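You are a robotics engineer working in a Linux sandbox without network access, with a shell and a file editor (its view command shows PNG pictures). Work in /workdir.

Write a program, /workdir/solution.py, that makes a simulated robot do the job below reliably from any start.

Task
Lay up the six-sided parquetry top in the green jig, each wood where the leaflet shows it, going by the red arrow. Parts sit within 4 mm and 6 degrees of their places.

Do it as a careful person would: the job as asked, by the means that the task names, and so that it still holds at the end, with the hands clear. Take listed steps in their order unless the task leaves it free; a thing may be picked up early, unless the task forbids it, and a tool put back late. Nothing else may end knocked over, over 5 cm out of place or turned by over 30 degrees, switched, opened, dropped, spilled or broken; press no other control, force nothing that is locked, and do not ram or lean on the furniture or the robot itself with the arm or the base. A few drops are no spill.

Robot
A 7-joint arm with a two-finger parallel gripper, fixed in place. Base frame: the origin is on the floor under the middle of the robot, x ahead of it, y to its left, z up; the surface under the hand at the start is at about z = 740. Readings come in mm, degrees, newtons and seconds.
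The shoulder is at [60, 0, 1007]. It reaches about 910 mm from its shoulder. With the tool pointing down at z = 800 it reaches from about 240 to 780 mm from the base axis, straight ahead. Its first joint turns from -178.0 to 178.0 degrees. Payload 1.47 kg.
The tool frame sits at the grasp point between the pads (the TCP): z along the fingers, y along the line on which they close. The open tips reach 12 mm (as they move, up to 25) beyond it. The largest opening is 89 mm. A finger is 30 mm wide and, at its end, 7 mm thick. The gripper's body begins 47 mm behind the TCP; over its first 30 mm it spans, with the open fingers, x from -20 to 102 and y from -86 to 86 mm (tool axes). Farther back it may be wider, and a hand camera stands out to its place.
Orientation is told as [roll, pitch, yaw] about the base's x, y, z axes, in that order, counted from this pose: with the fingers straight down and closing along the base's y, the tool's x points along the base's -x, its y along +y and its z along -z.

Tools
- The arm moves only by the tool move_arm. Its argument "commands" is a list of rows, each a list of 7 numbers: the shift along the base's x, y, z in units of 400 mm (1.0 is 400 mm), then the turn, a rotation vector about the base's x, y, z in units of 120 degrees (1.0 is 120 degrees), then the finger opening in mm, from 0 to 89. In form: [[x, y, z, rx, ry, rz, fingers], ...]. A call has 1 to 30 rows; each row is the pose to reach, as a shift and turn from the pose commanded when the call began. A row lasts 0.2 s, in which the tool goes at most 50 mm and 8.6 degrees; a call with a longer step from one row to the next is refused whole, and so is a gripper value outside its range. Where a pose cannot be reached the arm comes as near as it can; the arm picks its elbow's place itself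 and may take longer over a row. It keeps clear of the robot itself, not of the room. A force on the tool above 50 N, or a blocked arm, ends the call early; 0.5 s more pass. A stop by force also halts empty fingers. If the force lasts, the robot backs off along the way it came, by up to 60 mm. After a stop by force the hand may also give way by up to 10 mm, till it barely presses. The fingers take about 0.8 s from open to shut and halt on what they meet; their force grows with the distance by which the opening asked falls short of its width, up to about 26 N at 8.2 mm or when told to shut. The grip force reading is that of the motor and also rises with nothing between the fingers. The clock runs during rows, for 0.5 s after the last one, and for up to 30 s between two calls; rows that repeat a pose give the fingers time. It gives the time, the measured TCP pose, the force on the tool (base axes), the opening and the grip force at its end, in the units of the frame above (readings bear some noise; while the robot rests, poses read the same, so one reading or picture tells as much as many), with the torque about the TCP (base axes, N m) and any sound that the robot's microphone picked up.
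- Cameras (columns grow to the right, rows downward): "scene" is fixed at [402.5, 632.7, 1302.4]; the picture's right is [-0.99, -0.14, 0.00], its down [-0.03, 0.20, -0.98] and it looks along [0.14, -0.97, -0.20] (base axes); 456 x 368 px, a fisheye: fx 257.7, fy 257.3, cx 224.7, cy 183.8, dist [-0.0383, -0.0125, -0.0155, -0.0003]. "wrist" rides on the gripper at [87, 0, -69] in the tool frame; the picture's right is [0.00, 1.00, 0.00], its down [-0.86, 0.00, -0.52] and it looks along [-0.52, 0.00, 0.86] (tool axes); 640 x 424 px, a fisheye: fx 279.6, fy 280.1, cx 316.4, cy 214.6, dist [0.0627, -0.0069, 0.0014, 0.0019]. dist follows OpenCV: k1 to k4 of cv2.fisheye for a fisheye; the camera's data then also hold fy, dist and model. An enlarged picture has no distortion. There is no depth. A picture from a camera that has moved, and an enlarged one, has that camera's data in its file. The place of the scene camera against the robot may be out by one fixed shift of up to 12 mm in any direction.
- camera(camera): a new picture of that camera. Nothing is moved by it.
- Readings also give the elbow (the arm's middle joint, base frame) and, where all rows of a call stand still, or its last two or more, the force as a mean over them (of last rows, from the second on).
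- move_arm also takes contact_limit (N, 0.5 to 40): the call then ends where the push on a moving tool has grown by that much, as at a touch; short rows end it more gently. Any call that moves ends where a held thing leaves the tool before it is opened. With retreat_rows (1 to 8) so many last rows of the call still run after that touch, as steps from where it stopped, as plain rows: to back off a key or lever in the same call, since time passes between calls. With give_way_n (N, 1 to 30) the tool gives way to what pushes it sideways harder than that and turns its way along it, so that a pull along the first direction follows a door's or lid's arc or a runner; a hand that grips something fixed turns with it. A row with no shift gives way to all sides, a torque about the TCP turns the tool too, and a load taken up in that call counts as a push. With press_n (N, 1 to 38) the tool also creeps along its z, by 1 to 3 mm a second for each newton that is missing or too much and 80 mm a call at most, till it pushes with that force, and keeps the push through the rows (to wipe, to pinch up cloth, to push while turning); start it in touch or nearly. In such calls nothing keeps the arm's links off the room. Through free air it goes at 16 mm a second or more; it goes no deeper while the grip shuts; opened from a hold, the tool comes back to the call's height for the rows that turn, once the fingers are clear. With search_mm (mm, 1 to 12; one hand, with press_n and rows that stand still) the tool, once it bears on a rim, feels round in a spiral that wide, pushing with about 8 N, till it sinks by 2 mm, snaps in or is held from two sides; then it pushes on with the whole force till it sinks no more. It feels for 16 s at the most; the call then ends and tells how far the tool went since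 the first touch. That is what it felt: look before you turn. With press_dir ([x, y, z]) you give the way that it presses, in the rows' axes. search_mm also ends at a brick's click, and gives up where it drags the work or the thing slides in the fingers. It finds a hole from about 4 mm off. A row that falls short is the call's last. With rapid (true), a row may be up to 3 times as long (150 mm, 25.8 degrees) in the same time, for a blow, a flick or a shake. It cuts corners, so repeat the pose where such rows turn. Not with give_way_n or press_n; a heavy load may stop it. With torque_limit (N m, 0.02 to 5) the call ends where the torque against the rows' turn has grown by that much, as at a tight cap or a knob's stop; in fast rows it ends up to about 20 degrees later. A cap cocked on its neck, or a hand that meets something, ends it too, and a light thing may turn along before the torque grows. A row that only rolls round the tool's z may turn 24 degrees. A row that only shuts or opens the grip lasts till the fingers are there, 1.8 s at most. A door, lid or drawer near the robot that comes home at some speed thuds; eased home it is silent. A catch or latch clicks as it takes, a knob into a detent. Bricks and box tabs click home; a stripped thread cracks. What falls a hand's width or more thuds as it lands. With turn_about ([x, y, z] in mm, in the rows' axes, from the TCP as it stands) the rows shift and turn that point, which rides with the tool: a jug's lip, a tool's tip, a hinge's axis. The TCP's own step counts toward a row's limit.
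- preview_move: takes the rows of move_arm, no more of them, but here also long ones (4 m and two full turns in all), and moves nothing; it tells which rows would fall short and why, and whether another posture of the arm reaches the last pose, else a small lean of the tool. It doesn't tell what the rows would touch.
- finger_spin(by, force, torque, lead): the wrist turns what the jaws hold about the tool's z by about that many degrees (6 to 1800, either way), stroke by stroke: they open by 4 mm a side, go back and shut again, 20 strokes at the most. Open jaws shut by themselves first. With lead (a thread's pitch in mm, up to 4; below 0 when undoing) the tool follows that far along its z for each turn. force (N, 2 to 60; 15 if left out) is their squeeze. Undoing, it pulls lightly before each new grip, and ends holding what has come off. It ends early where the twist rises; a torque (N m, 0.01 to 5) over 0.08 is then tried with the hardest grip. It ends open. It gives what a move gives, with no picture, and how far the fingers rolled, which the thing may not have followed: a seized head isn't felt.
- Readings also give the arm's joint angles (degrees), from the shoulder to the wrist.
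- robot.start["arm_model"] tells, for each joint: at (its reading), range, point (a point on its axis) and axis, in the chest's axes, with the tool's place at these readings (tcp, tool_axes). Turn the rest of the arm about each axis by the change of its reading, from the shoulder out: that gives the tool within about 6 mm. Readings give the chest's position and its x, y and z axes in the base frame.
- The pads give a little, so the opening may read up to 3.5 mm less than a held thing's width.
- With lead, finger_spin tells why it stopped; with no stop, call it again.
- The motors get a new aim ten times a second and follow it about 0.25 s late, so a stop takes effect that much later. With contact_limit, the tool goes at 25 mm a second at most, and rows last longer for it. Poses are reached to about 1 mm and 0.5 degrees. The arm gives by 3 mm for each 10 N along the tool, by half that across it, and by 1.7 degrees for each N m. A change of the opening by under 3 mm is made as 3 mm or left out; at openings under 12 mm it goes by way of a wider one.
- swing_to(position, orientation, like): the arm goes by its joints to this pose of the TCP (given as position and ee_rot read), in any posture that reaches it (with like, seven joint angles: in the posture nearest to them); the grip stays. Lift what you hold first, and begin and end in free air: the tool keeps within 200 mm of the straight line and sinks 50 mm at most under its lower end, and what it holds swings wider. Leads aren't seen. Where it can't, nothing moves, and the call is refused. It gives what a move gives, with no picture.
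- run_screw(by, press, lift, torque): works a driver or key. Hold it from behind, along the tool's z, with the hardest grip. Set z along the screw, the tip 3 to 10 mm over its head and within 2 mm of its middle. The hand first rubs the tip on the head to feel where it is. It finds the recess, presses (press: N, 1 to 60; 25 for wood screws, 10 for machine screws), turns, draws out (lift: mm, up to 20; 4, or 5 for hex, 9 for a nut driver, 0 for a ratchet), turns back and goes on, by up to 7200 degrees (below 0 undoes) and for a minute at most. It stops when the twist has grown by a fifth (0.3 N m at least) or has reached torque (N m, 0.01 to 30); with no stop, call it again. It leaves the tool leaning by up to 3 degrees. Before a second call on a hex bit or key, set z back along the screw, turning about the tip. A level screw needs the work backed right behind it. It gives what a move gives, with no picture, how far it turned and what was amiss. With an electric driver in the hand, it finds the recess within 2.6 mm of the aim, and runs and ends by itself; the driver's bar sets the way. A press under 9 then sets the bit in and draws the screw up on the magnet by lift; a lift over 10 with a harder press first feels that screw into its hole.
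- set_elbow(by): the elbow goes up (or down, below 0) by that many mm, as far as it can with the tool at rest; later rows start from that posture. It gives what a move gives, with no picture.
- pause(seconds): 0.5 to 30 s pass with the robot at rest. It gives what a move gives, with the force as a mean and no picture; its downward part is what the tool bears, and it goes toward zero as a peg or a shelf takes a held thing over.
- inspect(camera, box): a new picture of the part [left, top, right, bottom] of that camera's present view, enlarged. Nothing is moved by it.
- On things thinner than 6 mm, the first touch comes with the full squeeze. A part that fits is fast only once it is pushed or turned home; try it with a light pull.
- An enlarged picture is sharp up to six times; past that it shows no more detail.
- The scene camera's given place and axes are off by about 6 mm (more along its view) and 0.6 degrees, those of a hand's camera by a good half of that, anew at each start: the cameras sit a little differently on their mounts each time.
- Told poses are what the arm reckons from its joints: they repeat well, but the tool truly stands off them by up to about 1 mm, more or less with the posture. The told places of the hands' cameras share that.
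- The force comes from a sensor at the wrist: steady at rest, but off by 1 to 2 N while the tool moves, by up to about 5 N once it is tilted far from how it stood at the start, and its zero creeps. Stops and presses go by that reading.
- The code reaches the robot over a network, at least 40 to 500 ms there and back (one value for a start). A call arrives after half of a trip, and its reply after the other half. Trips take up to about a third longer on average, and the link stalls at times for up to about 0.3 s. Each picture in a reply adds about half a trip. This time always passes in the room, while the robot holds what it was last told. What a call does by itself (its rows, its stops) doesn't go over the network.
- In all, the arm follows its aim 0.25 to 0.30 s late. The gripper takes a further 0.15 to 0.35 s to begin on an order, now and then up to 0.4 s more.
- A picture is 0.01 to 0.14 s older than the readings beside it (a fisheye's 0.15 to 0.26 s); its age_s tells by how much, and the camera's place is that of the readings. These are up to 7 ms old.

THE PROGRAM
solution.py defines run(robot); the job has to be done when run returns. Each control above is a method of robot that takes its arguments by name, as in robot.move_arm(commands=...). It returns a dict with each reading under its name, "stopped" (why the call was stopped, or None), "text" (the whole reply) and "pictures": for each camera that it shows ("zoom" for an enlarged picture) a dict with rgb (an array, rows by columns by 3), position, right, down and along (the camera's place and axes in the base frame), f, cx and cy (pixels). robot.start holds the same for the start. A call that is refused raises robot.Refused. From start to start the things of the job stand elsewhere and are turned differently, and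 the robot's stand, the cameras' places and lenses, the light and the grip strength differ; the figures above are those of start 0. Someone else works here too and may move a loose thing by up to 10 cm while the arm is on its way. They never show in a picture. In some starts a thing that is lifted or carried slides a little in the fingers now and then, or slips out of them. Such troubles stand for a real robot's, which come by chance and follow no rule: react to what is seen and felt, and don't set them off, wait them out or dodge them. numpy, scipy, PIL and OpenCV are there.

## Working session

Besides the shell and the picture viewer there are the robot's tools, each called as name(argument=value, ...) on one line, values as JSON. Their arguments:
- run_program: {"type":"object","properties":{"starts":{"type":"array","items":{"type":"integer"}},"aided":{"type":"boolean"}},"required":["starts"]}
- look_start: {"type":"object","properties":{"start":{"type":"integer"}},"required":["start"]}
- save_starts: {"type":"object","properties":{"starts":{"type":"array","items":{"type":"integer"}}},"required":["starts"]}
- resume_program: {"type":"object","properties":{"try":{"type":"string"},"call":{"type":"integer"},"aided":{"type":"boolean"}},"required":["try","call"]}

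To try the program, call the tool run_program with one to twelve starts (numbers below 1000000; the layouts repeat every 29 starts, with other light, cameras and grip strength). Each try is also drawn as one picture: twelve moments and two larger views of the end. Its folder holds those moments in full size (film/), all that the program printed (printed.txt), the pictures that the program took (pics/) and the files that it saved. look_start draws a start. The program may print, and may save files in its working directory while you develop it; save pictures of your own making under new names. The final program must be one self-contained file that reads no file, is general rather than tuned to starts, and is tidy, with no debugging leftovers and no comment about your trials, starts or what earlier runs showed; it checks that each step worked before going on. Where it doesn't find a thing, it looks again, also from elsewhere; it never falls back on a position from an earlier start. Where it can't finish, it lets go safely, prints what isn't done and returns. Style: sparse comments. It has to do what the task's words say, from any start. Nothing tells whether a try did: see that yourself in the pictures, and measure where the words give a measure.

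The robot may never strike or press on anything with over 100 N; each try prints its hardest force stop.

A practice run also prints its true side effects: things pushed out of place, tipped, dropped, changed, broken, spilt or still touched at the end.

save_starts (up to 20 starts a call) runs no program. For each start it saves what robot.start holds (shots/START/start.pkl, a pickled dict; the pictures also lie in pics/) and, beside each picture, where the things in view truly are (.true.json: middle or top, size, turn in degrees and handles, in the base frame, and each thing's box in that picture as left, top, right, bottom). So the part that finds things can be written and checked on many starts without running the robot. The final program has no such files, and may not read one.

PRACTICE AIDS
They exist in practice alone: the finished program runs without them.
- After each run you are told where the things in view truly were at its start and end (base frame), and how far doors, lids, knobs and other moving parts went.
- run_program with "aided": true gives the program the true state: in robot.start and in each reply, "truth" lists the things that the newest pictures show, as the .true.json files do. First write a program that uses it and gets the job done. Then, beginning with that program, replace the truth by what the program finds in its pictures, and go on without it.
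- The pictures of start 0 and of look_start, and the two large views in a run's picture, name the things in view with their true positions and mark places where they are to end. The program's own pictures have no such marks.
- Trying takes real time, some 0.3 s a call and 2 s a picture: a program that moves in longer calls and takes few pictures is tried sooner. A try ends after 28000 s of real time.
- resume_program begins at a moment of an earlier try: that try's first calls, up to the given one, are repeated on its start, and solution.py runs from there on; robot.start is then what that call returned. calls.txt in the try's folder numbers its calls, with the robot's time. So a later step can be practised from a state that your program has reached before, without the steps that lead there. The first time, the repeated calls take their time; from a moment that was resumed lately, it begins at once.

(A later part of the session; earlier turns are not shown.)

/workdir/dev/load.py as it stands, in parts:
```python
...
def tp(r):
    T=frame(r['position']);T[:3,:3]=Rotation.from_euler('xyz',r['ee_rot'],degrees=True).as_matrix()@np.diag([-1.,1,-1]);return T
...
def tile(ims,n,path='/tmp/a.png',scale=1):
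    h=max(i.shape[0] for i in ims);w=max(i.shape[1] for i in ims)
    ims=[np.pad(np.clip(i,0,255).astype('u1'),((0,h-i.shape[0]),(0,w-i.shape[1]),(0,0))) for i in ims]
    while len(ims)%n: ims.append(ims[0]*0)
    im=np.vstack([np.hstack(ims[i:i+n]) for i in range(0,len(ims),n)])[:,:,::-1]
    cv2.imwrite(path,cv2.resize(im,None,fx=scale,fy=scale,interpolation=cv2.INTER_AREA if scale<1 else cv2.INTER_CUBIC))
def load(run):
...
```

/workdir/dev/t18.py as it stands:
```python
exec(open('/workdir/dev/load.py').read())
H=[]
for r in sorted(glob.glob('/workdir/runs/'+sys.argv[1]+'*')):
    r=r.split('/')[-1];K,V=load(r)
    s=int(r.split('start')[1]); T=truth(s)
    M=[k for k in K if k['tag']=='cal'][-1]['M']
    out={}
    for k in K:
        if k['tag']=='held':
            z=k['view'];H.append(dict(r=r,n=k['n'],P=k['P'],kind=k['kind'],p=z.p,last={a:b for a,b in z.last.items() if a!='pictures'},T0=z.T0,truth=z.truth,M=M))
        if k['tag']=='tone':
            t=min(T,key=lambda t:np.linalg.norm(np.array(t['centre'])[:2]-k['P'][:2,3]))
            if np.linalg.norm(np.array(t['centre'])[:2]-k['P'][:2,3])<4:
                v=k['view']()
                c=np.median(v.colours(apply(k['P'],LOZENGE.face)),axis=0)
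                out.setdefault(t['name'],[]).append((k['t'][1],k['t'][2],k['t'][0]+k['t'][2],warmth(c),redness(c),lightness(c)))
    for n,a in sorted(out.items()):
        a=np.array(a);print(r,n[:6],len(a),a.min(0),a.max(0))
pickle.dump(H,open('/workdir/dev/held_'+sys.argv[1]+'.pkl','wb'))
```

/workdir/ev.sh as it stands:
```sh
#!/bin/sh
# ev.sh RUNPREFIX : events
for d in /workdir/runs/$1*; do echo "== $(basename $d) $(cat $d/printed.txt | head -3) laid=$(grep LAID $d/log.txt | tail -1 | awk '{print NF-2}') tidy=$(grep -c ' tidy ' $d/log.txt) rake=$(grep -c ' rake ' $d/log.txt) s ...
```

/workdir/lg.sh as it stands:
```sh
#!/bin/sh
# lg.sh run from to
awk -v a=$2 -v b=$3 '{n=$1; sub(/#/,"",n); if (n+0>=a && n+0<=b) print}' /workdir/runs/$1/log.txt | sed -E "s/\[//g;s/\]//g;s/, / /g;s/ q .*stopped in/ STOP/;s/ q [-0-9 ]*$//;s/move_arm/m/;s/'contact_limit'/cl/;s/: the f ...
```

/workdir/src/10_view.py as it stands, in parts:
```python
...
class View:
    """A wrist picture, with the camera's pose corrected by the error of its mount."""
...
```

run_program(starts=[0,1,2,3,5,6,7,8], aided=true)

```text
start 0: the program ran to its end; ended at 996 s after 492 calls; force stops 0; side effects: none; picture: runs/012_start0/film.png
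truly, at the start (base frame, mm): mitred border strip middle [666.0, 170.0, 750.0], turned 107.0 degrees; mitred border strip middle [736.0, 391.0, 750.0], turned 46.0 degrees; mitred border strip middle [573.0, 515.0, 750.0], turned 43.0 degrees; mitred border strip middle [562.0, -135.0, 750.0], turned 13.0 degrees; mitred border strip middle [674.0, -24.0, 750.0], turned 89.0 degrees; mitred border strip middle [616.0, -368.0, 750.0], turned -149.0 degrees; maple lozenge middle [403.0, 272.0, 750.0], turned 171.0 degrees; maple lozenge middle [301.0, 215.0, 750.0], turned -45.0 degrees; maple lozenge middle [481.0, -403.0, 750.0], turned 13.0 degrees; maple lozenge middle [579.0, 240.0, 750.0], turned -169.0 degrees; cherry lozenge middle [458.0, -283.0, 750.0], turned 26.0 degrees; cherry lozenge middle [320.0, -376.0, 750.0], turned -18.0 degrees; cherry lozenge middle [332.0, -236.0, 750.0], turned 89.0 degrees; cherry lozenge middle [468.0, 198.0, 750.0], turned -3.0 degrees; walnut lozenge middle [531.0, 384.0, 750.0], turned 99.0 degrees; walnut lozenge middle [644.0, -208.0, 750.0], turned -179.0 degrees
truly, at the end (base frame, mm): mitred border strip middle [475.0, 139.0, 759.0], turned 180.0 degrees; mitred border strip middle [736.0, 391.0, 750.0], turned 46.0 degrees; mitred border strip middle [449.0, 363.0, 751.0], turned -82.0 degrees; mitred border strip middle [398.0, 6.0, 759.0], turned -60.0 degrees; mitred border strip middle [552.0, 95.0, 759.0], turned -60.0 degrees; mitred border strip middle [398.0, 95.0, 759.0], turned -120.0 degrees; maple lozenge middle [403.0, 272.0, 750.0], turned 171.0 degrees; maple lozenge middle [301.0, 215.0, 750.0], turned -45.0 degrees; maple lozenge middle [481.0, -403.0, 750.0], turned 13.0 degrees; maple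 lozenge middle [579.0, 240.0, 750.0], turned -169.0 degrees; cherry lozenge middle [458.0, -283.0, 750.0], turned 26.0 degrees; cherry lozenge middle [320.0, -376.0, 750.0], turned -18.0 degrees; cherry lozenge middle [332.0, -236.0, 750.0], turned 89.0 degrees; cherry lozenge middle [468.0, 198.0, 750.0], turned -3.0 degrees; walnut lozenge middle [531.0, 384.0, 750.0], turned 99.0 degrees; walnut lozenge middle [644.0, -208.0, 750.0], turned -179.0 degrees
Stopped: nothing leads any further.

start 1: the program ran to its end; ended at 719 s after 447 calls; force stops 0; side effects: none; picture: runs/012_start1/film.png
truly, at the start (base frame, mm): mitred border strip middle [664.0, 164.0, 750.0], turned 81.0 degrees; mitred border strip middle [659.0, 323.0, 750.0], turned -20.0 degrees; mitred border strip middle [522.0, 322.0, 750.0], turned 135.0 degrees; mitred border strip middle [559.0, -174.0, 750.0], turned -35.0 degrees; mitred border strip middle [656.0, -159.0, 750.0], turned 73.0 degrees; mitred border strip middle [748.0, -247.0, 750.0], turned -130.0 degrees; maple lozenge middle [326.0, 495.0, 750.0], turned -170.0 degrees; maple lozenge middle [519.0, 449.0, 750.0], turned -13.0 degrees; maple lozenge middle [549.0, -306.0, 750.0], turned 65.0 degrees; maple lozenge middle [640.0, 426.0, 750.0], turned 69.0 degrees; cherry lozenge middle [545.0, -433.0, 750.0], turned 156.0 degrees; cherry lozenge middle [335.0, -166.0, 750.0], turned 62.0 degrees; cherry lozenge middle [411.0, -381.0, 750.0], turned 18.0 degrees; cherry lozenge middle [385.0, 214.0, 750.0], turned -116.0 degrees; walnut lozenge middle [376.0, 329.0, 750.0], turned -160.0 degrees; walnut lozenge middle [657.0, 31.0, 750.0], turned 82.0 degrees
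truly, at the end (base frame, mm): mitred border strip middle [398.0, 6.0, 759.0], turned -60.0 degrees; mitred border strip middle [553.0, 6.0, 759.0], turned 60.0 degrees; mitred border strip middle [552.0, 95.0, 759.0], turned 120.0 degrees; mitred border strip middle [396.0, 3.0, 779.0], turned -62.0 degrees; mitred border strip middle [474.0, -39.0, 759.0], turned 0.0 degrees; mitred border strip middle [748.0, -247.0, 750.0], turned -130.0 degrees; maple lozenge middle [326.0, 495.0, 750.0], turned -170.0 degrees; maple lozenge middle [519.0, 449.0, 750.0], turned -13.0 degrees; maple lozenge middle [549.0, -306.0, 750.0], turned 65.0 degrees; maple lozenge middle [640.0, 426.0, 750.0], turned 69.0 degrees; cherry lozenge middle [545.0, -433.0, 750.0], turned 156.0 degrees; cherry lozenge middle [335.0, -166.0, 750.0], turned 62.0 degrees; cherry lozenge middle [411.0, -381.0, 750.0], turned 18.0 degrees; cherry lozenge middle [385.0, 214.0, 750.0], turned -116.0 degrees; walnut lozenge middle [376.0, 329.0, 750.0], turned -160.0 degrees; walnut lozenge middle [657.0, 31.0, 750.0], turned 82.0 degrees
Stopped: nothing leads any further.

start 2: the program ran to its end; ended at 2135 s after 839 calls; force stops 0; side effects: none; picture: runs/012_start2/film.png
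truly, at the start (base frame, mm): mitred border strip middle [657.0, 294.0, 750.0], turned -137.0 degrees; mitred border strip middle [515.0, 184.0, 750.0], turned -6.0 degrees; mitred border strip middle [425.0, 416.0, 750.0], turned 91.0 degrees; mitred border strip middle [510.0, -255.0, 750.0], turned -102.0 degrees; mitred border strip middle [590.0, -499.0, 750.0], turned -7.0 degrees; mitred border strip middle [675.0, -393.0, 750.0], turned -177.0 degrees; maple lozenge middle [553.0, 115.0, 750.0], turned -178.0 degrees; maple lozenge middle [305.0, 140.0, 750.0], turned 114.0 degrees; maple lozenge middle [392.0, -249.0, 750.0], turned -179.0 degrees; maple lozenge middle [399.0, 161.0, 750.0], turned -119.0 degrees; cherry lozenge middle [603.0, -141.0, 750.0], turned 58.0 degrees; cherry lozenge middle [255.0, -98.0, 750.0], turned -120.0 degrees; cherry lozenge middle [286.0, -247.0, 750.0], turned -58.0 degrees; cherry lozenge middle [523.0, 398.0, 750.0], turned -141.0 degrees; walnut lozenge middle [212.0, 303.0, 750.0], turned -102.0 degrees; walnut lozenge middle [472.0, -371.0, 750.0], turned 179.0 degrees
truly, at the end (base frame, mm): mitred border strip middle [425.0, 39.0, 759.0], turned -180.0 degrees; mitred border strip middle [347.0, -94.0, 759.0], turned -60.0 degrees; mitred border strip middle [423.0, -139.0, 759.0], turned 0.0 degrees; mitred border strip middle [502.0, -5.0, 759.0], turned -60.0 degrees; mitred border strip middle [503.0, -96.0, 763.0], turned 60.0 degrees; mitred border strip middle [348.0, -5.0, 759.0], turned -120.0 degrees; maple lozenge middle [399.0, 140.0, 750.0], turned -112.0 degrees; maple lozenge middle [425.0, -89.0, 759.0], turned 90.0 degrees; maple lozenge middle [491.0, -50.0, 759.0], turned 90.0 degrees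; maple lozenge middle [426.0, -10.0, 759.0], turned 90.0 degrees; cherry lozenge middle [603.0, -141.0, 750.0], turned 58.0 degrees; cherry lozenge middle [255.0, -98.0, 750.0], turned -120.0 degrees; cherry lozenge middle [286.0, -247.0, 750.0], turned -58.0 degrees; cherry lozenge middle [523.0, 398.0, 750.0], turned -141.0 degrees; walnut lozenge middle [212.0, 303.0, 750.0], turned -102.0 degrees; walnut lozenge middle [472.0, -371.0, 750.0], turned 179.0 degrees
Stopped: nothing leads any further.

start 3: the program ran to its end; ended at 3020 s after 1179 calls; force stops 0; side effects: none; picture: runs/012_start3/film.png
truly, at the start (base frame, mm): mitred border strip middle [680.0, 297.0, 750.0], turned -51.0 degrees; mitred border strip middle [599.0, 135.0, 750.0], turned -82.0 degrees; mitred border strip middle [547.0, 306.0, 750.0], turned 52.0 degrees; mitred border strip middle [659.0, -152.0, 750.0], turned 38.0 degrees; mitred border strip middle [709.0, -336.0, 750.0], turned -171.0 degrees; mitred border strip middle [649.0, -475.0, 750.0], turned -2.0 degrees; maple lozenge middle [371.0, 345.0, 750.0], turned -163.0 degrees; maple lozenge middle [675.0, 160.0, 750.0], turned 97.0 degrees; maple lozenge middle [315.0, -434.0, 750.0], turned -135.0 degrees; maple lozenge middle [363.0, 235.0, 750.0], turned -94.0 degrees; cherry lozenge middle [577.0, -347.0, 750.0], turned -129.0 degrees; cherry lozenge middle [321.0, -234.0, 750.0], turned 124.0 degrees; cherry lozenge middle [419.0, -468.0, 750.0], turned 130.0 degrees; cherry lozenge middle [454.0, 191.0, 750.0], turned -51.0 degrees; walnut lozenge middle [327.0, 112.0, 750.0], turned 148.0 degrees; walnut lozenge middle [654.0, -2.0, 750.0], turned 160.0 degrees
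truly, at the end (base frame, mm): mitred border strip middle [553.0, -93.0, 759.0], turned 60.0 degrees; mitred border strip middle [552.0, -4.0, 759.0], turned 120.0 degrees; mitred border strip middle [397.0, -94.0, 759.0], turned -60.0 degrees; mitred border strip middle [478.0, -139.0, 759.0], turned 0.0 degrees; mitred border strip middle [475.0, 40.0, 759.0], turned -180.0 degrees; mitred border strip middle [398.0, -5.0, 759.0], turned -120.0 degrees; maple lozenge middle [475.0, -10.0, 759.0], turned 89.0 degrees; maple lozenge middle [408.0, -49.0, 759.0], turned 90.0 degrees; maple lozenge middle [543.0, -50.0, 759.0], turned -90.0 degrees; maple lozenge middle [475.0, -88.0, 759.0], turned 90.0 degrees; cherry lozenge middle [577.0, -347.0, 750.0], turned -129.0 degrees; cherry lozenge middle [509.0, -109.0, 759.0], turned -151.0 degrees; cherry lozenge middle [442.0, -68.0, 759.0], turned -151.0 degrees; cherry lozenge middle [509.0, -31.0, 759.0], turned 30.0 degrees; walnut lozenge middle [327.0, 112.0, 750.0], turned 148.0 degrees; walnut lozenge middle [654.0, -2.0, 750.0], turned 160.0 degrees
Stopped: nothing leads any further.

start 5: the program ran to its end; ended at 1073 s after 565 calls; force stops 0; side effects: none; picture: runs/012_start5/film.png
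truly, at the start (base frame, mm): mitred border strip middle [344.0, 502.0, 750.0], turned 120.0 degrees; mitred border strip middle [471.0, 589.0, 750.0], turned 145.0 degrees; mitred border strip middle [222.0, 616.0, 750.0], turned 117.0 degrees; mitred border strip middle [732.0, 315.0, 750.0], turned 133.0 degrees; mitred border strip middle [647.0, 327.0, 750.0], turned -45.0 degrees; mitred border strip middle [737.0, 101.0, 750.0], turned 143.0 degrees; maple lozenge middle [153.0, 467.0, 750.0], turned 88.0 degrees; maple lozenge middle [388.0, 722.0, 750.0], turned -55.0 degrees; maple lozenge middle [555.0, -32.0, 750.0], turned -68.0 degrees; maple lozenge middle [99.0, 585.0, 750.0], turned 94.0 degrees; cherry lozenge middle [707.0, 27.0, 750.0], turned 123.0 degrees; cherry lozenge middle [524.0, 161.0, 750.0], turned -150.0 degrees; cherry lozenge middle [649.0, -90.0, 750.0], turned 156.0 degrees; cherry lozenge middle [302.0, 182.0, 750.0], turned 171.0 degrees; walnut lozenge middle [218.0, 371.0, 750.0], turned 139.0 degrees; walnut lozenge middle [609.0, 101.0, 750.0], turned 87.0 degrees
truly, at the end (base frame, mm): mitred border strip middle [419.0, 214.0, 759.0], turned -15.0 degrees; mitred border strip middle [379.0, 364.0, 759.0], turned -135.0 degrees; mitred border strip middle [505.0, 237.0, 759.0], turned 45.0 degrees; mitred border strip middle [712.0, 317.0, 751.0], turned 128.0 degrees; mitred border strip middle [528.0, 323.0, 759.0], turned 105.0 degrees; mitred border strip middle [465.0, 386.0, 759.0], turned 165.0 degrees; maple lozenge middle [153.0, 467.0, 750.0], turned 88.0 degrees; maple lozenge middle [388.0, 722.0, 750.0], turned -55.0 degrees; maple lozenge middle [555.0, -32.0, 750.0], turned -68.0 degrees; maple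 lozenge middle [99.0, 585.0, 750.0], turned 94.0 degrees; cherry lozenge middle [707.0, 27.0, 750.0], turned 123.0 degrees; cherry lozenge middle [524.0, 161.0, 750.0], turned -150.0 degrees; cherry lozenge middle [649.0, -90.0, 750.0], turned 156.0 degrees; cherry lozenge middle [302.0, 182.0, 750.0], turned 171.0 degrees; walnut lozenge middle [218.0, 371.0, 750.0], turned 139.0 degrees; walnut lozenge middle [609.0, 101.0, 750.0], turned 87.0 degrees
Stopped: nothing leads any further.

start 6: the program ran to its end; ended at 2054 s after 877 calls; force stops 0; side effects: none; picture: runs/012_start6/film.png
truly, at the start (base frame, mm): mitred border strip middle [154.0, 698.0, 750.0], turned -74.0 degrees; mitred border strip middle [379.0, 499.0, 750.0], turned 7.0 degrees; mitred border strip middle [343.0, 628.0, 750.0], turned -61.0 degrees; mitred border strip middle [698.0, 195.0, 750.0], turned 153.0 degrees; mitred border strip middle [555.0, 465.0, 750.0], turned -59.0 degrees; mitred border strip middle [843.0, 211.0, 750.0], turned -124.0 degrees; maple lozenge middle [272.0, 426.0, 750.0], turned -98.0 degrees; maple lozenge middle [326.0, 175.0, 750.0], turned -19.0 degrees; maple lozenge middle [467.0, 32.0, 750.0], turned 156.0 degrees; maple lozenge middle [108.0, 427.0, 750.0], turned -37.0 degrees; cherry lozenge middle [723.0, 67.0, 750.0], turned -39.0 degrees; cherry lozenge middle [585.0, -53.0, 750.0], turned 179.0 degrees; cherry lozenge middle [699.0, 299.0, 750.0], turned -41.0 degrees; cherry lozenge middle [178.0, 526.0, 750.0], turned -48.0 degrees; walnut lozenge middle [207.0, 313.0, 750.0], turned -91.0 degrees; walnut lozenge middle [631.0, 156.0, 750.0], turned -52.0 degrees
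truly, at the end (base frame, mm): mitred border strip middle [528.0, 324.0, 759.0], turned 105.0 degrees; mitred border strip middle [418.0, 215.0, 759.0], turned -15.0 degrees; mitred border strip middle [355.0, 278.0, 759.0], turned -75.0 degrees; mitred border strip middle [465.0, 387.0, 759.0], turned 165.0 degrees; mitred border strip middle [380.0, 364.0, 759.0], turned -135.0 degrees; mitred border strip middle [505.0, 237.0, 759.0], turned 45.0 degrees; maple lozenge middle [394.0, 253.0, 759.0], turned -44.0 degrees; maple lozenge middle [470.0, 273.0, 759.0], turned -45.0 degrees; maple lozenge middle [414.0, 328.0, 759.0], turned 135.0 degrees; maple lozenge middle [488.0, 349.0, 759.0], turned 135.0 degrees; cherry lozenge middle [723.0, 67.0, 750.0], turned -39.0 degrees; cherry lozenge middle [585.0, -53.0, 750.0], turned 179.0 degrees; cherry lozenge middle [699.0, 299.0, 750.0], turned -41.0 degrees; cherry lozenge middle [178.0, 526.0, 750.0], turned -48.0 degrees; walnut lozenge middle [207.0, 313.0, 750.0], turned -91.0 degrees; walnut lozenge middle [631.0, 156.0, 750.0], turned -52.0 degrees
Stopped: nothing leads any further.

start 7: the program ran to its end; ended at 1216 s after 583 calls; force stops 0; side effects: none; picture: runs/012_start7/film.png
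truly, at the start (base frame, mm): mitred border strip middle [489.0, 531.0, 750.0], turned -24.0 degrees; mitred border strip middle [276.0, 571.0, 750.0], turned -138.0 degrees; mitred border strip middle [134.0, 704.0, 750.0], turned -121.0 degrees; mitred border strip middle [768.0, 8.0, 750.0], turned -33.0 degrees; mitred border strip middle [602.0, 415.0, 750.0], turned -29.0 degrees; mitred border strip middle [752.0, 235.0, 750.0], turned -155.0 degrees; maple lozenge middle [49.0, 566.0, 750.0], turned 5.0 degrees; maple lozenge middle [348.0, 496.0, 750.0], turned -170.0 degrees; maple lozenge middle [488.0, 6.0, 750.0], turned -1.0 degrees; maple lozenge middle [205.0, 659.0, 750.0], turned -167.0 degrees; cherry lozenge middle [629.0, 163.0, 750.0], turned -157.0 degrees; cherry lozenge middle [666.0, -39.0, 750.0], turned -25.0 degrees; cherry lozenge middle [577.0, 59.0, 750.0], turned -42.0 degrees; cherry lozenge middle [407.0, 762.0, 750.0], turned 58.0 degrees; walnut lozenge middle [209.0, 411.0, 750.0], turned -28.0 degrees; walnut lozenge middle [613.0, 289.0, 750.0], turned 126.0 degrees
truly, at the end (base frame, mm): mitred border strip middle [470.0, 273.0, 759.0], turned 45.0 degrees; mitred border strip middle [430.0, 422.0, 759.0], turned 165.0 degrees; mitred border strip middle [345.0, 399.0, 759.0], turned -134.0 degrees; mitred border strip middle [493.0, 359.0, 759.0], turned 105.0 degrees; mitred border strip middle [384.0, 250.0, 759.0], turned -15.0 degrees; mitred border strip middle [554.0, 147.0, 750.0], turned -114.0 degrees; maple lozenge middle [49.0, 566.0, 750.0], turned 5.0 degrees; maple lozenge middle [348.0, 496.0, 750.0], turned -170.0 degrees; maple lozenge middle [488.0, 6.0, 750.0], turned -1.0 degrees; maple lozenge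 middle [205.0, 659.0, 750.0], turned -167.0 degrees; cherry lozenge middle [629.0, 163.0, 750.0], turned -157.0 degrees; cherry lozenge middle [666.0, -39.0, 750.0], turned -25.0 degrees; cherry lozenge middle [577.0, 59.0, 750.0], turned -42.0 degrees; cherry lozenge middle [407.0, 762.0, 750.0], turned 58.0 degrees; walnut lozenge middle [209.0, 411.0, 750.0], turned -28.0 degrees; walnut lozenge middle [613.0, 289.0, 750.0], turned 126.0 degrees
Stopped: nothing leads any further.

start 8: the program ran to its end; ended at 2721 s after 1111 calls; force stops 0; side effects: none; picture: runs/012_start8/film.png
truly, at the start (base frame, mm): mitred border strip middle [339.0, 528.0, 750.0], turned -31.0 degrees; mitred border strip middle [418.0, 569.0, 750.0], turned -5.0 degrees; mitred border strip middle [54.0, 695.0, 750.0], turned 120.0 degrees; mitred border strip middle [747.0, 22.0, 750.0], turned 67.0 degrees; mitred border strip middle [662.0, 386.0, 750.0], turned -64.0 degrees; mitred border strip middle [620.0, 68.0, 750.0], turned -34.0 degrees; maple lozenge middle [157.0, 542.0, 750.0], turned -120.0 degrees; maple lozenge middle [523.0, 457.0, 750.0], turned -64.0 degrees; maple lozenge middle [564.0, -70.0, 750.0], turned -93.0 degrees; maple lozenge middle [240.0, 693.0, 750.0], turned -112.0 degrees; cherry lozenge middle [821.0, 170.0, 750.0], turned 33.0 degrees; cherry lozenge middle [690.0, 213.0, 750.0], turned -52.0 degrees; cherry lozenge middle [568.0, 244.0, 750.0], turned 135.0 degrees; cherry lozenge middle [255.0, 486.0, 750.0], turned -87.0 degrees; walnut lozenge middle [149.0, 323.0, 750.0], turned 11.0 degrees; walnut lozenge middle [764.0, 286.0, 750.0], turned -69.0 degrees
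truly, at the end (base frame, mm): mitred border strip middle [469.0, 272.0, 759.0], turned 45.0 degrees; mitred border strip middle [320.0, 313.0, 759.0], turned -75.0 degrees; mitred border strip middle [630.0, 113.0, 751.0], turned 49.0 degrees; mitred border strip middle [429.0, 422.0, 759.0], turned 165.0 degrees; mitred border strip middle [344.0, 399.0, 759.0], turned -135.0 degrees; mitred border strip middle [383.0, 250.0, 759.0], turned -15.0 degrees; maple lozenge middle [384.0, 363.0, 759.0], turned -46.0 degrees; maple lozenge middle [523.0, 457.0, 750.0], turned -64.0 degrees; maple lozenge middle [436.0, 308.0, 759.0], turned -49.0 degrees; maple lozenge middle [240.0, 693.0, 750.0], turned -112.0 degrees; cherry lozenge middle [821.0, 170.0, 750.0], turned 33.0 degrees; cherry lozenge middle [690.0, 213.0, 750.0], turned -52.0 degrees; cherry lozenge middle [568.0, 244.0, 750.0], turned 135.0 degrees; cherry lozenge middle [255.0, 486.0, 750.0], turned -87.0 degrees; walnut lozenge middle [149.0, 323.0, 750.0], turned 11.0 degrees; walnut lozenge middle [764.0, 286.0, 750.0], turned -69.0 degrees
Stopped: nothing leads any further.
```

```bash
cd /workdir; for d in runs/012*; do echo $d chaos $(grep -c CHAOS $d/log.txt) stray $(grep -c STRAY $d/log.txt) real $(grep -c "left the tool" $d/log.txt) $(grep TROUBLE $d/log.txt | cut -d' ' -f3- | sort | uniq -c | tr -s ' \n' ' '); done; ./ev.sh 012_start1 130 30
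```

```text
runs/012_start0 chaos 4 stray 30 real 2 1 a laid part is out of its place 6 a part slipped out of the fingers 8 the grip missed
runs/012_start1 chaos 2 stray 21 real 0 3 a laid part is out of its place 2 a part slipped out of the fingers 4 a strip did not go in 1 the fingers met something on the way down
runs/012_start2 chaos 6 stray 158 real 2 8 a laid part is out of its place 8 a part slipped out of the fingers 6 the grip missed
runs/012_start3 chaos 5 stray 297 real 0 23 a laid part is out of its place 5 a part slipped out of the fingers 6 no strip can be got at 1 the fingers met something on the way down 6 the grip missed
runs/012_start5 chaos 2 stray 38 real 1 4 a laid part is out of its place 3 a part slipped out of the fingers 4 no strip can be got at
runs/012_start6 chaos 3 stray 158 real 0 12 a laid part is out of its place 3 a part slipped out of the fingers 12 the grip missed
runs/012_start7 chaos 5 stray 57 real 0 3 a laid part is out of its place 5 a part slipped out of the fingers 6 the grip missed
runs/012_start8 chaos 8 stray 244 real 0 16 a laid part is out of its place 8 a part slipped out of the fingers 8 the grip missed
== 012_start1 Stopped: nothing leads any further. laid=1 tidy=8 rake=0 shift=0 #443 END real 967.34 cpu 172.17
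#52 CHAOS 1 3
#52 TROUBLE a part slipped out of the fingers
#61 TROUBLE the fingers met something on the way down
#235 TROUBLE a strip did not go in
#262 TROUBLE a strip did not go in
#278 STRAY strip 0.83 [552.05, 95.54, 758.89] yaw 120.44 tilt 2.95 true ([553.0, 95.0, 759.0], 120.0, 0)
#290 TROUBLE a laid part is out of its place
#297 STRAY strip 0.81 [551.95, 95.43, 758.01] yaw 120.04 tilt 3.78 true ([552.0, 95.0, 759.0], 120.0, 0)
#324 TROUBLE a strip did not go in
#340 STRAY strip 0.84 [551.33, 95.14, 759.92] yaw 120.08 tilt 1.8 true ([552.0, 95.0, 759.0], 120.0, 0)
#340 STRAY strip 0.84 [552.25, 6.42, 758.64] yaw 60.22 tilt 1.02 true ([553.0, 6.0, 759.0], 60.0, 0)
#340 STRAY strip 0.77 [397.03, 7.29, 759.16] yaw -59.23 tilt 0.99 true ([397.0, 6.0, 759.0], -60.0, 0)
#346 TROUBLE a laid part is out of its place
#353 STRAY strip 0.84 [552.39, 6.66, 757.87] yaw 60.31 tilt 0.79 true ([553.0, 6.0, 759.0], 60.0, 0)
#353 STRAY strip 0.76 [396.95, 6.86, 758.27] yaw -60.37 tilt 0.62 true ([397.0, 6.0, 759.0], -60.0, 0)
#353 STRAY strip 0.84 [551.35, 96.08, 758.69] yaw 120.2 tilt 2.69 true ([552.0, 95.0, 759.0], 120.0, 0)
#363 STRAY strip 0.85 [551.57, 95.7, 758.66] yaw 120.17 tilt 2.86 true ([552.0, 95.0, 759.0], 120.0, 0)
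#363 STRAY strip 0.85 [552.75, 6.13, 757.43] yaw 60.06 tilt 1.48 true ([553.0, 6.0, 759.0], 60.0, 0)
#363 STRAY strip 0.78 [474.41, -38.51, 758.8] yaw 0.2 tilt 1.35 true ([474.0, -39.0, 759.0], 0.0, 0)
#369 TROUBLE a laid part is out of its place
#376 STRAY strip 0.85 [552.33, 6.21, 758.05] yaw 60.49 tilt 1.05 true ([553.0, 6.0, 759.0], 60.0, 0)
#376 STRAY strip 0.78 [396.84, 7.05, 758.85] yaw -60.26 tilt 1.96 true ([397.0, 6.0, 759.0], -60.0, 0)
#376 STRAY strip 0.86 [551.74, 95.54, 758.14] yaw 120.38 tilt 2.07 true ([552.0, 95.0, 759.0], 120.0, 0)
#386 STRAY strip 0.81 [552.88, 6.83, 758.03] yaw 59.8 tilt 0.62 true ([553.0, 6.0, 759.0], 60.0, 0)
#386 STRAY strip 0.85 [551.93, 95.7, 758.05] yaw 119.81 tilt 1.97 true ([552.0, 95.0, 759.0], 120.0, 0)
#386 STRAY strip 0.77 [474.38, -38.95, 758.19] yaw -0.27 tilt 0.33 true ([474.0, -39.0, 759.0], 0.0, 0)
#403 TROUBLE a strip did not go in
#419 STRAY strip 0.84 [552.55, 6.31, 758.21] yaw 59.89 tilt 0.86 true ([553.0, 6.0, 759.0], 60.0, 0)
#426 CHAOS 9 10
#426 TROUBLE a part slipped out of the fingers
```

```bash
cd /workdir && grep -E "LAID" runs/012_start1/log.txt | head -16 | cut -c1-150; for s in 0 5 7; do echo; grep -E "CHAOS|STRAY|TROUBLE" runs/012_start$s/log.txt | grep -v slipped| head -12 | cut -c1-120; done
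```

```text
#57 LAID
#66 LAID
#86 LAID s0.5,-0.1,-0.1:0.6:0.9
#106 LAID s0.2,-0.1,0.3:0.6:0.8 s-0.4,-0.2,0.3:0.5:0.9
#126 LAID s0.4,-0.4,-0.0:0.6:0.6 s-0.3,0.4,0.1:0.6:0.7 s1.1,1.0,0.1:0.6:0.8
#135 LAID s-3.6,-0.0,-0.1:0.6:0.7 s-3.7,-0.1,-0.1:0.6:0.7
#144 LAID s-3.5,0.5,0.3:0.6:0.6 s-2.1,0.8,1.2:0.5:0.7
#153 LAID s-2.2,-0.1,0.1:0.6:0.6 s-1.8,-0.0,0.0:0.5:0.7
#162 LAID s-2.8,0.4,0.2:0.6:0.6 s-1.5,0.3,0.3:0.5:0.7
#171 LAID s-3.2,-0.0,0.2:0.6:0.6 s-1.8,0.9,1.1:0.5:0.7
#180 LAID s-3.9,0.8,0.2:0.6:0.6 s-1.1,0.7,0.3:0.6:0.7
#189 LAID s-3.1,0.2,0.2:0.6:0.7 s-1.8,0.8,1.8:0.5:0.8
#198 LAID s-1.3,0.1,0.1:0.6:0.7 s-1.1,0.8,1.0:0.5:0.8
#218 LAID s-1.4,0.3,0.3:0.5:1.0 s-1.3,-0.2,0.6:0.6:1.0 s0.8,-0.1,0.1:0.7:1.0
#245 LAID s-1.5,0.1,0.1:0.5:1.0 s-1.4,-0.2,0.1:0.6:1.0 s0.9,-0.2,-0.1:0.7:1.0
#272 LAID s-1.5,0.1,0.1:0.5:1.0 s-1.4,-0.2,0.3:0.6:1.0

#71 CHAOS 3 4
#78 STRAY strip 0.83 [402.7, 10.6, 758.85] yaw -59.53 tilt 2.1 true ([403.0, 10.0, 759.0], -59.0, 0)
#137 STRAY strip 0.8 [617.2, -374.32, 750.0] yaw -148.57 tilt 0.41 true ([618.0, -374.0, 750.0], -148.0, 0)
#148 CHAOS 2 6
#155 STRAY strip 0.81 [676.06, 56.29, 749.44] yaw -91.77 tilt 0.58 true ([676.0, 57.0, 750.0], 89.0, 180)
#205 CHAOS 1 3
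#212 STRAY strip 0.79 [617.55, -374.48, 748.77] yaw -150.81 tilt 1.71 true ([618.0, -374.0, 750.0], -150.0, 0)
#222 STRAY strip 0.67 [398.13, 7.15, 759.95] yaw -60.4 tilt 1.57 true ([398.0, 6.0, 759.0], -60.0, 0)
#222 STRAY strip 0.65 [552.38, 93.81, 759.78] yaw 119.9 tilt 0.99 true ([552.0, 95.0, 759.0], -60.0, 180)
#222 STRAY strip 0.57 [476.56, 138.83, 759.28] yaw 179.91 tilt 1.67 true ([475.0, 139.0, 759.0], 180.0, 0)
#242 TROUBLE a laid part is out of its place
#249 STRAY strip 0.62 [398.8, 6.22, 759.17] yaw -60.21 tilt 2.28 true ([398.0, 6.0, 759.0], -60.0, 0)

#46 CHAOS 7 12
#53 STRAY strip 0.82 [420.08, 217.11, 758.97] yaw -15.26 tilt 1.01 true ([420.0, 217.0, 759.0], -15.0, 0)
#168 CHAOS 3 4
#175 STRAY strip 0.83 [459.05, 378.7, 759.61] yaw 166.78 tilt 0.89 true ([459.0, 378.0, 759.0], 167.0, 0)
#225 STRAY strip 0.89 [709.44, 321.1, 760.06] yaw 127.27 tilt 87.18 true ([712.0, 317.0, 751.0], 128.0, 90)
#238 TROUBLE a laid part is out of its place
#245 STRAY strip 0.72 [419.33, 217.0, 763.03] yaw -14.08 tilt 1.99 true ([419.0, 215.0, 759.0], -15.0, 0)
#245 STRAY strip 0.71 [465.84, 385.89, 760.75] yaw 164.76 tilt 3.14 true ([465.0, 386.0, 759.0], 165.0, 0)
#245 STRAY strip 0.72 [504.83, 238.17, 761.28] yaw 45.74 tilt 2.33 true ([505.0, 237.0, 759.0], 45.0, 0)
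#245 STRAY strip 0.53 [419.72, 216.79, 778.7] yaw -15.2 tilt 8.57 true ([419.0, 215.0, 759.0], -15.0, 0)
#253 STRAY strip 0.83 [528.41, 322.23, 760.28] yaw 104.38 tilt 0.37 true ([528.0, 323.0, 759.0], 105.0, 0)
#261 STRAY strip 0.77 [466.11, 385.84, 760.26] yaw 164.49 tilt 0.9 true ([465.0, 386.0, 759.0], 165.0, 0)

#74 CHAOS 1 2
#81 STRAY strip 0.83 [384.63, 251.18, 758.82] yaw -17.42 tilt 2.5 true ([384.0, 252.0, 759.0], -17.0, 0)
#121 CHAOS 9 12
#128 STRAY strip 0.85 [470.3, 272.18, 759.63] yaw 45.36 tilt 1.67 true ([470.0, 273.0, 759.0], 45.0, 0)
#167 TROUBLE a laid part is out of its place
#174 STRAY strip 0.84 [384.53, 250.14, 760.21] yaw -15.14 tilt 0.31 true ([384.0, 250.0, 759.0], -15.0, 0)
#174 STRAY strip 0.85 [429.68, 422.1, 759.53] yaw 164.99 tilt 2.02 true ([430.0, 422.0, 759.0], 165.0, 0)
#174 STRAY strip 0.81 [469.35, 272.45, 761.28] yaw 45.31 tilt 0.86 true ([470.0, 273.0, 759.0], 45.0, 0)
#174 STRAY strip 0.7 [492.28, 358.29, 762.98] yaw 104.74 tilt 2.63 true ([493.0, 359.0, 759.0], 105.0, 0)
#190 CHAOS 7 12
#197 STRAY strip 0.8 [343.69, 399.12, 762.46] yaw -134.45 tilt 11.05 true ([344.0, 398.0, 759.0], -134.0, 0)
#207 STRAY strip 0.83 [470.7, 272.74, 759.98] yaw 45.13 tilt 0.88 true ([470.0, 273.0, 759.0], 45.0, 0)
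```

```bash
cd /workdir && for s in 0 2 3 6 7 8; do echo; grep -E "STRAY|TROUBLE|MOVE" runs/012_start$s/log.txt | grep -B1 -m1 "grip missed" | cut -c1-120; done; grep -h STRAY runs/012*/log.txt | python3 -c "
import sys,re,numpy as np
G={};
for l in sys.stdin:
    w=l.split();a=[float(x) for x in re.findall(r'-?\d+\.?\d*',l)][1:]
    if len(a)<11: continue
    d=np.linalg.norm(np.array(a[1:4])-a[6:9]);G.setdefault((w[2],d<6),[]).append(a[0])
for k in sorted(G): print(k,len(G[k]),np.percentile(G[k],[0,5,25,50,75,95,100]).round(2))"
```

```text
#357 MOVE strip shift 35 [399.49, 9.96, 778.23, -15.2, 8.15, -59.82] r 340 lean 16.46 open 35.5
#361 TROUBLE the grip missed

#306 MOVE strip shift 46 [426.99, 36.29, 772.3, -4.54, -42.09, 174.44] r 369 lean 27.12 open 35.5
#310 TROUBLE the grip missed

#432 MOVE strip shift 32 [477.5, -135.79, 767.55, 5.47, 2.16, -0.93] r 439 lean 5.45 open 35.5
#436 TROUBLE the grip missed

#36 MOVE strip lay 15 [379.11, 499.46, 750.0, -0.0, -0.0, 6.99] r 593 lean 0.0 open 35.5
#40 TROUBLE the grip missed

#215 MOVE strip shift 29 [752.54, 234.31, 750.4, 0.0, -0.0, -155.1] r 731 lean 10.0 open 35.5
#219 TROUBLE the grip missed

#140 MOVE strip lay 16 [339.86, 559.9, 749.9, 0.0, -0.0, 112.6] r 626 lean 0.0 open 35.5
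#144 TROUBLE the grip missed
('cherry', np.False_) 11 [0.4  0.4  0.41 0.45 0.47 0.53 0.56]
('cherry', np.True_) 5 [0.75 0.75 0.75 0.75 0.76 0.8  0.81]
('maple', np.False_) 6 [0.28 0.28 0.32 0.44 0.46 0.47 0.47]
('maple', np.True_) 8 [0.75 0.76 0.77 0.78 0.82 0.86 0.87]
('strip', np.False_) 68 [0.47 0.52 0.54 0.6  0.62 0.66 0.89]
('strip', np.True_) 902 [0.38 0.72 0.77 0.79 0.81 0.84 0.88]
('walnut', np.False_) 2 [0.19 0.19 0.2  0.2  0.21 0.22 0.22]
('walnut', np.True_) 1 [0.83 0.83 0.83 0.83 0.83 0.83 0.83]
```

```bash
cd /workdir && ./lg.sh 012_start6 37 40; ./lg.sh 012_start7 217 219;  ./lg.sh 012_start8 142 144; grep -E "^ +(39|40) " runs/012_start6/log.txt | cut -c150-; grep -h -B2 "grip missed" runs/012*/log.txt | grep -E " w " | sed -E 's/.* w ([0-9.]+ [0-9.]+).*/\1/' | tr '\n' ';'
```

```text
37 m 4  67.7 379.1 499.6 803.4 0.1 0.0 -173.1 F -0.1 0.2 0.1 T -0.03 -0.01 0.0 w 35.6 0.0
38 m 6 {cl: 4} 69.7 379.0 500.1 775.0 0.1 -0.1 -173.1 F 0.0 0.0 -0.1 T 0.0 0.01 0.0 w 35.6 0.1
39 m 2  71.6 379.1 500.0 775.0 0.1 0.0 -173.1 F 0.0 0.0 0.0 T 0.0 0.01 0.0 w 0.0 17.2
40 m 2  73.3 379.1 500.0 775.0 0.1 0.0 -173.1 F 0.1 0.1 -0.1 T -0.02 0.01 0.0 w 36.0 0.0
#40 TROUBLE the grip missed
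217 m 6 {cl: 4} 400.1 748.5 232.7 775.0 -0.1 9.9 -154.9 F -0.5 0.7 -0.8 T -0.12 -0.08 -0.02 w 35.6 0.0
218 m 2  401.9 748.4 232.7 774.9 -0.1 9.9 -155.4 F -0.7 0.8 -0.6 T -0.12 -0.1 -0.02 w 0.0 22.9
219 m 2  403.9 748.4 232.7 774.9 -0.1 9.9 -155.4 F -0.6 0.8 -0.7 T -0.13 -0.09 -0.01 w 36.0 0.1
#219 TROUBLE the grip missed
142 m 6 {cl: 4} 239.2 339.8 559.5 775.3 0.1 0.0 -67.6 F 0.1 0.0 -0.1 T 0.0 0.02 -0.01 w 35.6 0.0
143 m 2  240.8 339.6 559.5 775.2 0.1 0.0 -67.5 F 0.3 0.3 -0.2 T -0.05 0.06 -0.01 w 0.0 19.6
144 m 2  242.4 339.6 559.5 775.2 0.1 -0.1 -67.5 F 0.4 0.2 -0.1 T -0.03 0.07 0.0 w 36.0 0.1
#144 TROUBLE the grip missed


0.0 21.3;35.8 0.1;0.0 18.6;35.8 0.2;0.0 19.6;35.8 0.2;0.0 21.1;35.8 0.3;0.0 21.2;35.8 0.0;0.0 20.7;35.8 0.1;0.0 21.0;35.8 0.1;0.0 21.2;35.8 0.1;0.0 17.1;35.9 0.1;0.0 17.0;35.9 0.1;0.0 17.4;35.9 0.1;0.0 15.2;35.9 0.0;0.0 16.2;35.9 0.0;0.0 16.6;35.9 0.0;0.0 19.0;35.9 0.1;0.0 19.0;35.9 0.0;0.0 20.5;35.9 0.1;0.0 19.7;35.9 0.0;0.0 20.6;35.9 0.1;0.0 20.5;35.9 0.1;0.0 17.2;36.0 0.0;0.0 19.6;36.0 0.0;0.0 19.8;36.0 0.0;0.0 19.7;36.0 0.0;0.0 17.7;36.0 0.1;0.0 19.3;36.0 0.1;0.0 19.1;36.0 0.1;0.0 19.1;36.0 0.0;0.0 19.6;36.0 0.1;0.0 18.7;36.0 0.1;0.0 17.8;36.0 0.0;0.0 19.6;36.0 0.1;0.0 22.9;36.0 0.1;0.0 22.4;36.0 0.0;0.0 19.4;36.0 0.0;0.0 20.5;36.0 0.1;0.0 23.2;36.0 0.2;0.0 22.8;36.0 0.1;0.0 19.6;36.0 0.1;0.0 17.9;36.0 0.0;0.0 18.4;36.0 0.1;0.0 19.4;36.0 0.0;0.0 19.6;36.0 0.1;0.0 19.5;36.0 0.1;0.0 19.6;36.0 0.1;0.0 19.3;36.0 0.0;
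```

```bash
cd /workdir && cat > dev/mk_stray.py <<'E'
exec(open('/workdir/dev/load.py').read())
D=[]
for r in sorted(glob.glob('/workdir/runs/'+sys.argv[1]+'*')):
    r=r.split('/')[-1];K,V=load(r)
    cal=[k for k in K if k['tag']=='cal'][-1];L=[k for k in K if k['tag']=='leaf'][-1]['L']
    ev=[int(l.split()[0][1:]) for l in open(f'/workdir/runs/{r}/log.txt') if 'TROUBLE a part slipped' in l]
    vs=[];seen=set()
    for k in K:
        if k['tag']=='sview': vs=vs[-2:]+[k['view']]
        if k['tag']=='stray' and k['n'] not in seen and any(0<k['n']-e<10 for e in ev):
            seen.add(k['n'])
            T={tuple(t['centre']):t for z in vs for t in z.truth or []}
            known=[p[:3,3] for _,p in k['loose']+k['laid']]
            new=[t for t in T.values() if k['kind'] in t['name'] and np.linalg.norm(np.array(known)-t['centre'],axis=1).min()>8]
            D.append(dict({a:b for a,b in k.items() if a!='view'},r=r,J=cal['J'],M=cal['M'],L=L,new=new,truth=list(T.values()),views=[(z.p,{a:b for a,b in z.last.items() if a!='pictures'},z.T0) for z in vs]))
            print(r[4:],k['n'],k['kind'],[((np.array(t['centre'])-k['middle'])[:2].round().tolist(),t['centre'][2],t['tilt']) for t in new],end=' | ')
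pickle.dump(D,open('/workdir/dev/stray_'+sys.argv[1]+'.pkl','wb'))
E
python3 dev/mk_stray.py 012
```

```text
start0 78 strip [([4.0, 5.0], 759.0, 0)] | start0 137 strip [([3.0, -6.0], 750.0, 0)] | start0 155 strip [([83.0, 2.0], 750.0, 180)] | start0 212 strip [([1.0, 0.0], 750.0, 0)] | start0 294 strip [([2.0, 3.0], 750.0, 0)] | start0 312 strip [([15.0, -58.0], 751.0, 90)] | start1 433 strip [([1.0, 0.0], 759.0, 0), ([-1.0, -2.0], 779.0, 0)] | start2 68 strip [([9.0, 32.0], 759.0, 180)] | start2 193 strip [([16.0, -54.0], 751.0, 90)] | start2 252 strip [([48.0, 15.0], 750.0, 0)] | start2 363 maple [([-11.0, -3.0], 750.0, 0)] | start2 497 maple [([8.0, 41.0], 750.0, 180)] | start2 605 maple [([21.0, -7.0], 768.0, 39)] | start2 658 strip [([14.0, -20.0], 759.0, 180)] | start2 751 strip [([-146.0, 104.0], 759.0, 0)] | start3 68 strip [([-25.0, -12.0], 759.0, 0)] | start3 258 strip [([-1.0, -1.0], 759.0, 0)] | start3 490 maple [([-0.0, -0.0], 759.0, 0)] | start3 729 maple [([15.0, 14.0], 779.0, 0)] | start3 972 cherry [([3.0, 3.0], 750.0, 0)] | start5 53 strip [([-1.0, 2.0], 759.0, 0)] | start5 175 strip [([-7.0, -9.0], 759.0, 0)] | start5 225 strip [([-12.0, -8.0], 751.0, 90)] | start6 125 strip [([1.0, 41.0], 750.0, 0)] | start6 195 strip [([-1.0, 2.0], 750.0, 0)] | start6 597 maple [([4.0, 2.0], 750.0, 0)] | start7 81 strip [([-0.0, 3.0], 759.0, 0)] | start7 128 strip [([1.0, 0.0], 759.0, 0)] | start7 197 strip [([0.0, -0.0], 759.0, 0)] | start7 297 strip [([19.0, -15.0], 750.0, 0)] | start7 348 strip [([0.0, -2.0], 750.0, 0)] | start8 68 strip [([-32.0, 3.0], 760.0, 16)] | start8 120 strip [([-14.0, 16.0], 766.0, 8)] | start8 169 strip [([34.0, -48.0], 750.0, 0)] | start8 553 strip [([3.0, 2.0], 759.0, 0)] | start8 798 maple [([5.0, -10.0], 759.0, 0)] | start8 924 maple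 [([6.0, -5.0], 759.0, 0)] | start8 970 strip [([26.0, 32.0], 751.0, 90), ([-255.0, 278.0], 759.0, 0)] | start8 1029 strip [([-7.0, 11.0], 751.0, 90)] | 
```

```bash
cd /workdir && python3 dev/t18.py 012 > /tmp/tones012.txt; cat > dev/t20.py <<'E'
exec(open('/workdir/dev/load.py').read())
H=pickle.load(open('/workdir/dev/held_012.pkl','rb'))
ims={}
for h in H:
    t=min(h['truth'],key=lambda t:np.linalg.norm(np.array(t['centre'])-h['P'][:3,3]))
    v=View(h['p'],tp(h['last']),h['last']['gripper_width'],h['T0'],h['M'])
    if t['tilt']>20: print(h['r'],h['n'],t)
    if h['r']=='012_start2': ims[(h['kind'],t['tilt']>20)]=v.rgb[:480]
print(sorted(ims));tile([ims[k] for k in sorted(ims)],2)
E
python3 dev/t20.py
```

```text
012_start0 168 {'name': 'mitred border strip', 'centre': [552.0, 95.0, 792.0], 'size': [115.0, 22.0, 20.0], 'yaw': -60.0, 'tilt': 180, 'foot_top_z': [782.0, 803.0]}
012_start2 115 {'name': 'mitred border strip', 'centre': [503.0, -5.0, 793.0], 'size': [115.0, 22.0, 20.0], 'yaw': -60.0, 'tilt': 180, 'foot_top_z': [782.0, 803.0]}
012_start2 516 {'name': 'maple lozenge', 'centre': [425.0, -11.0, 793.0], 'size': [77.0, 44.0, 20.0], 'yaw': 90.0, 'tilt': 180, 'foot_top_z': [782.0, 803.0]}
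[('maple', False), ('maple', True), ('strip', False), ('strip', True)]
```

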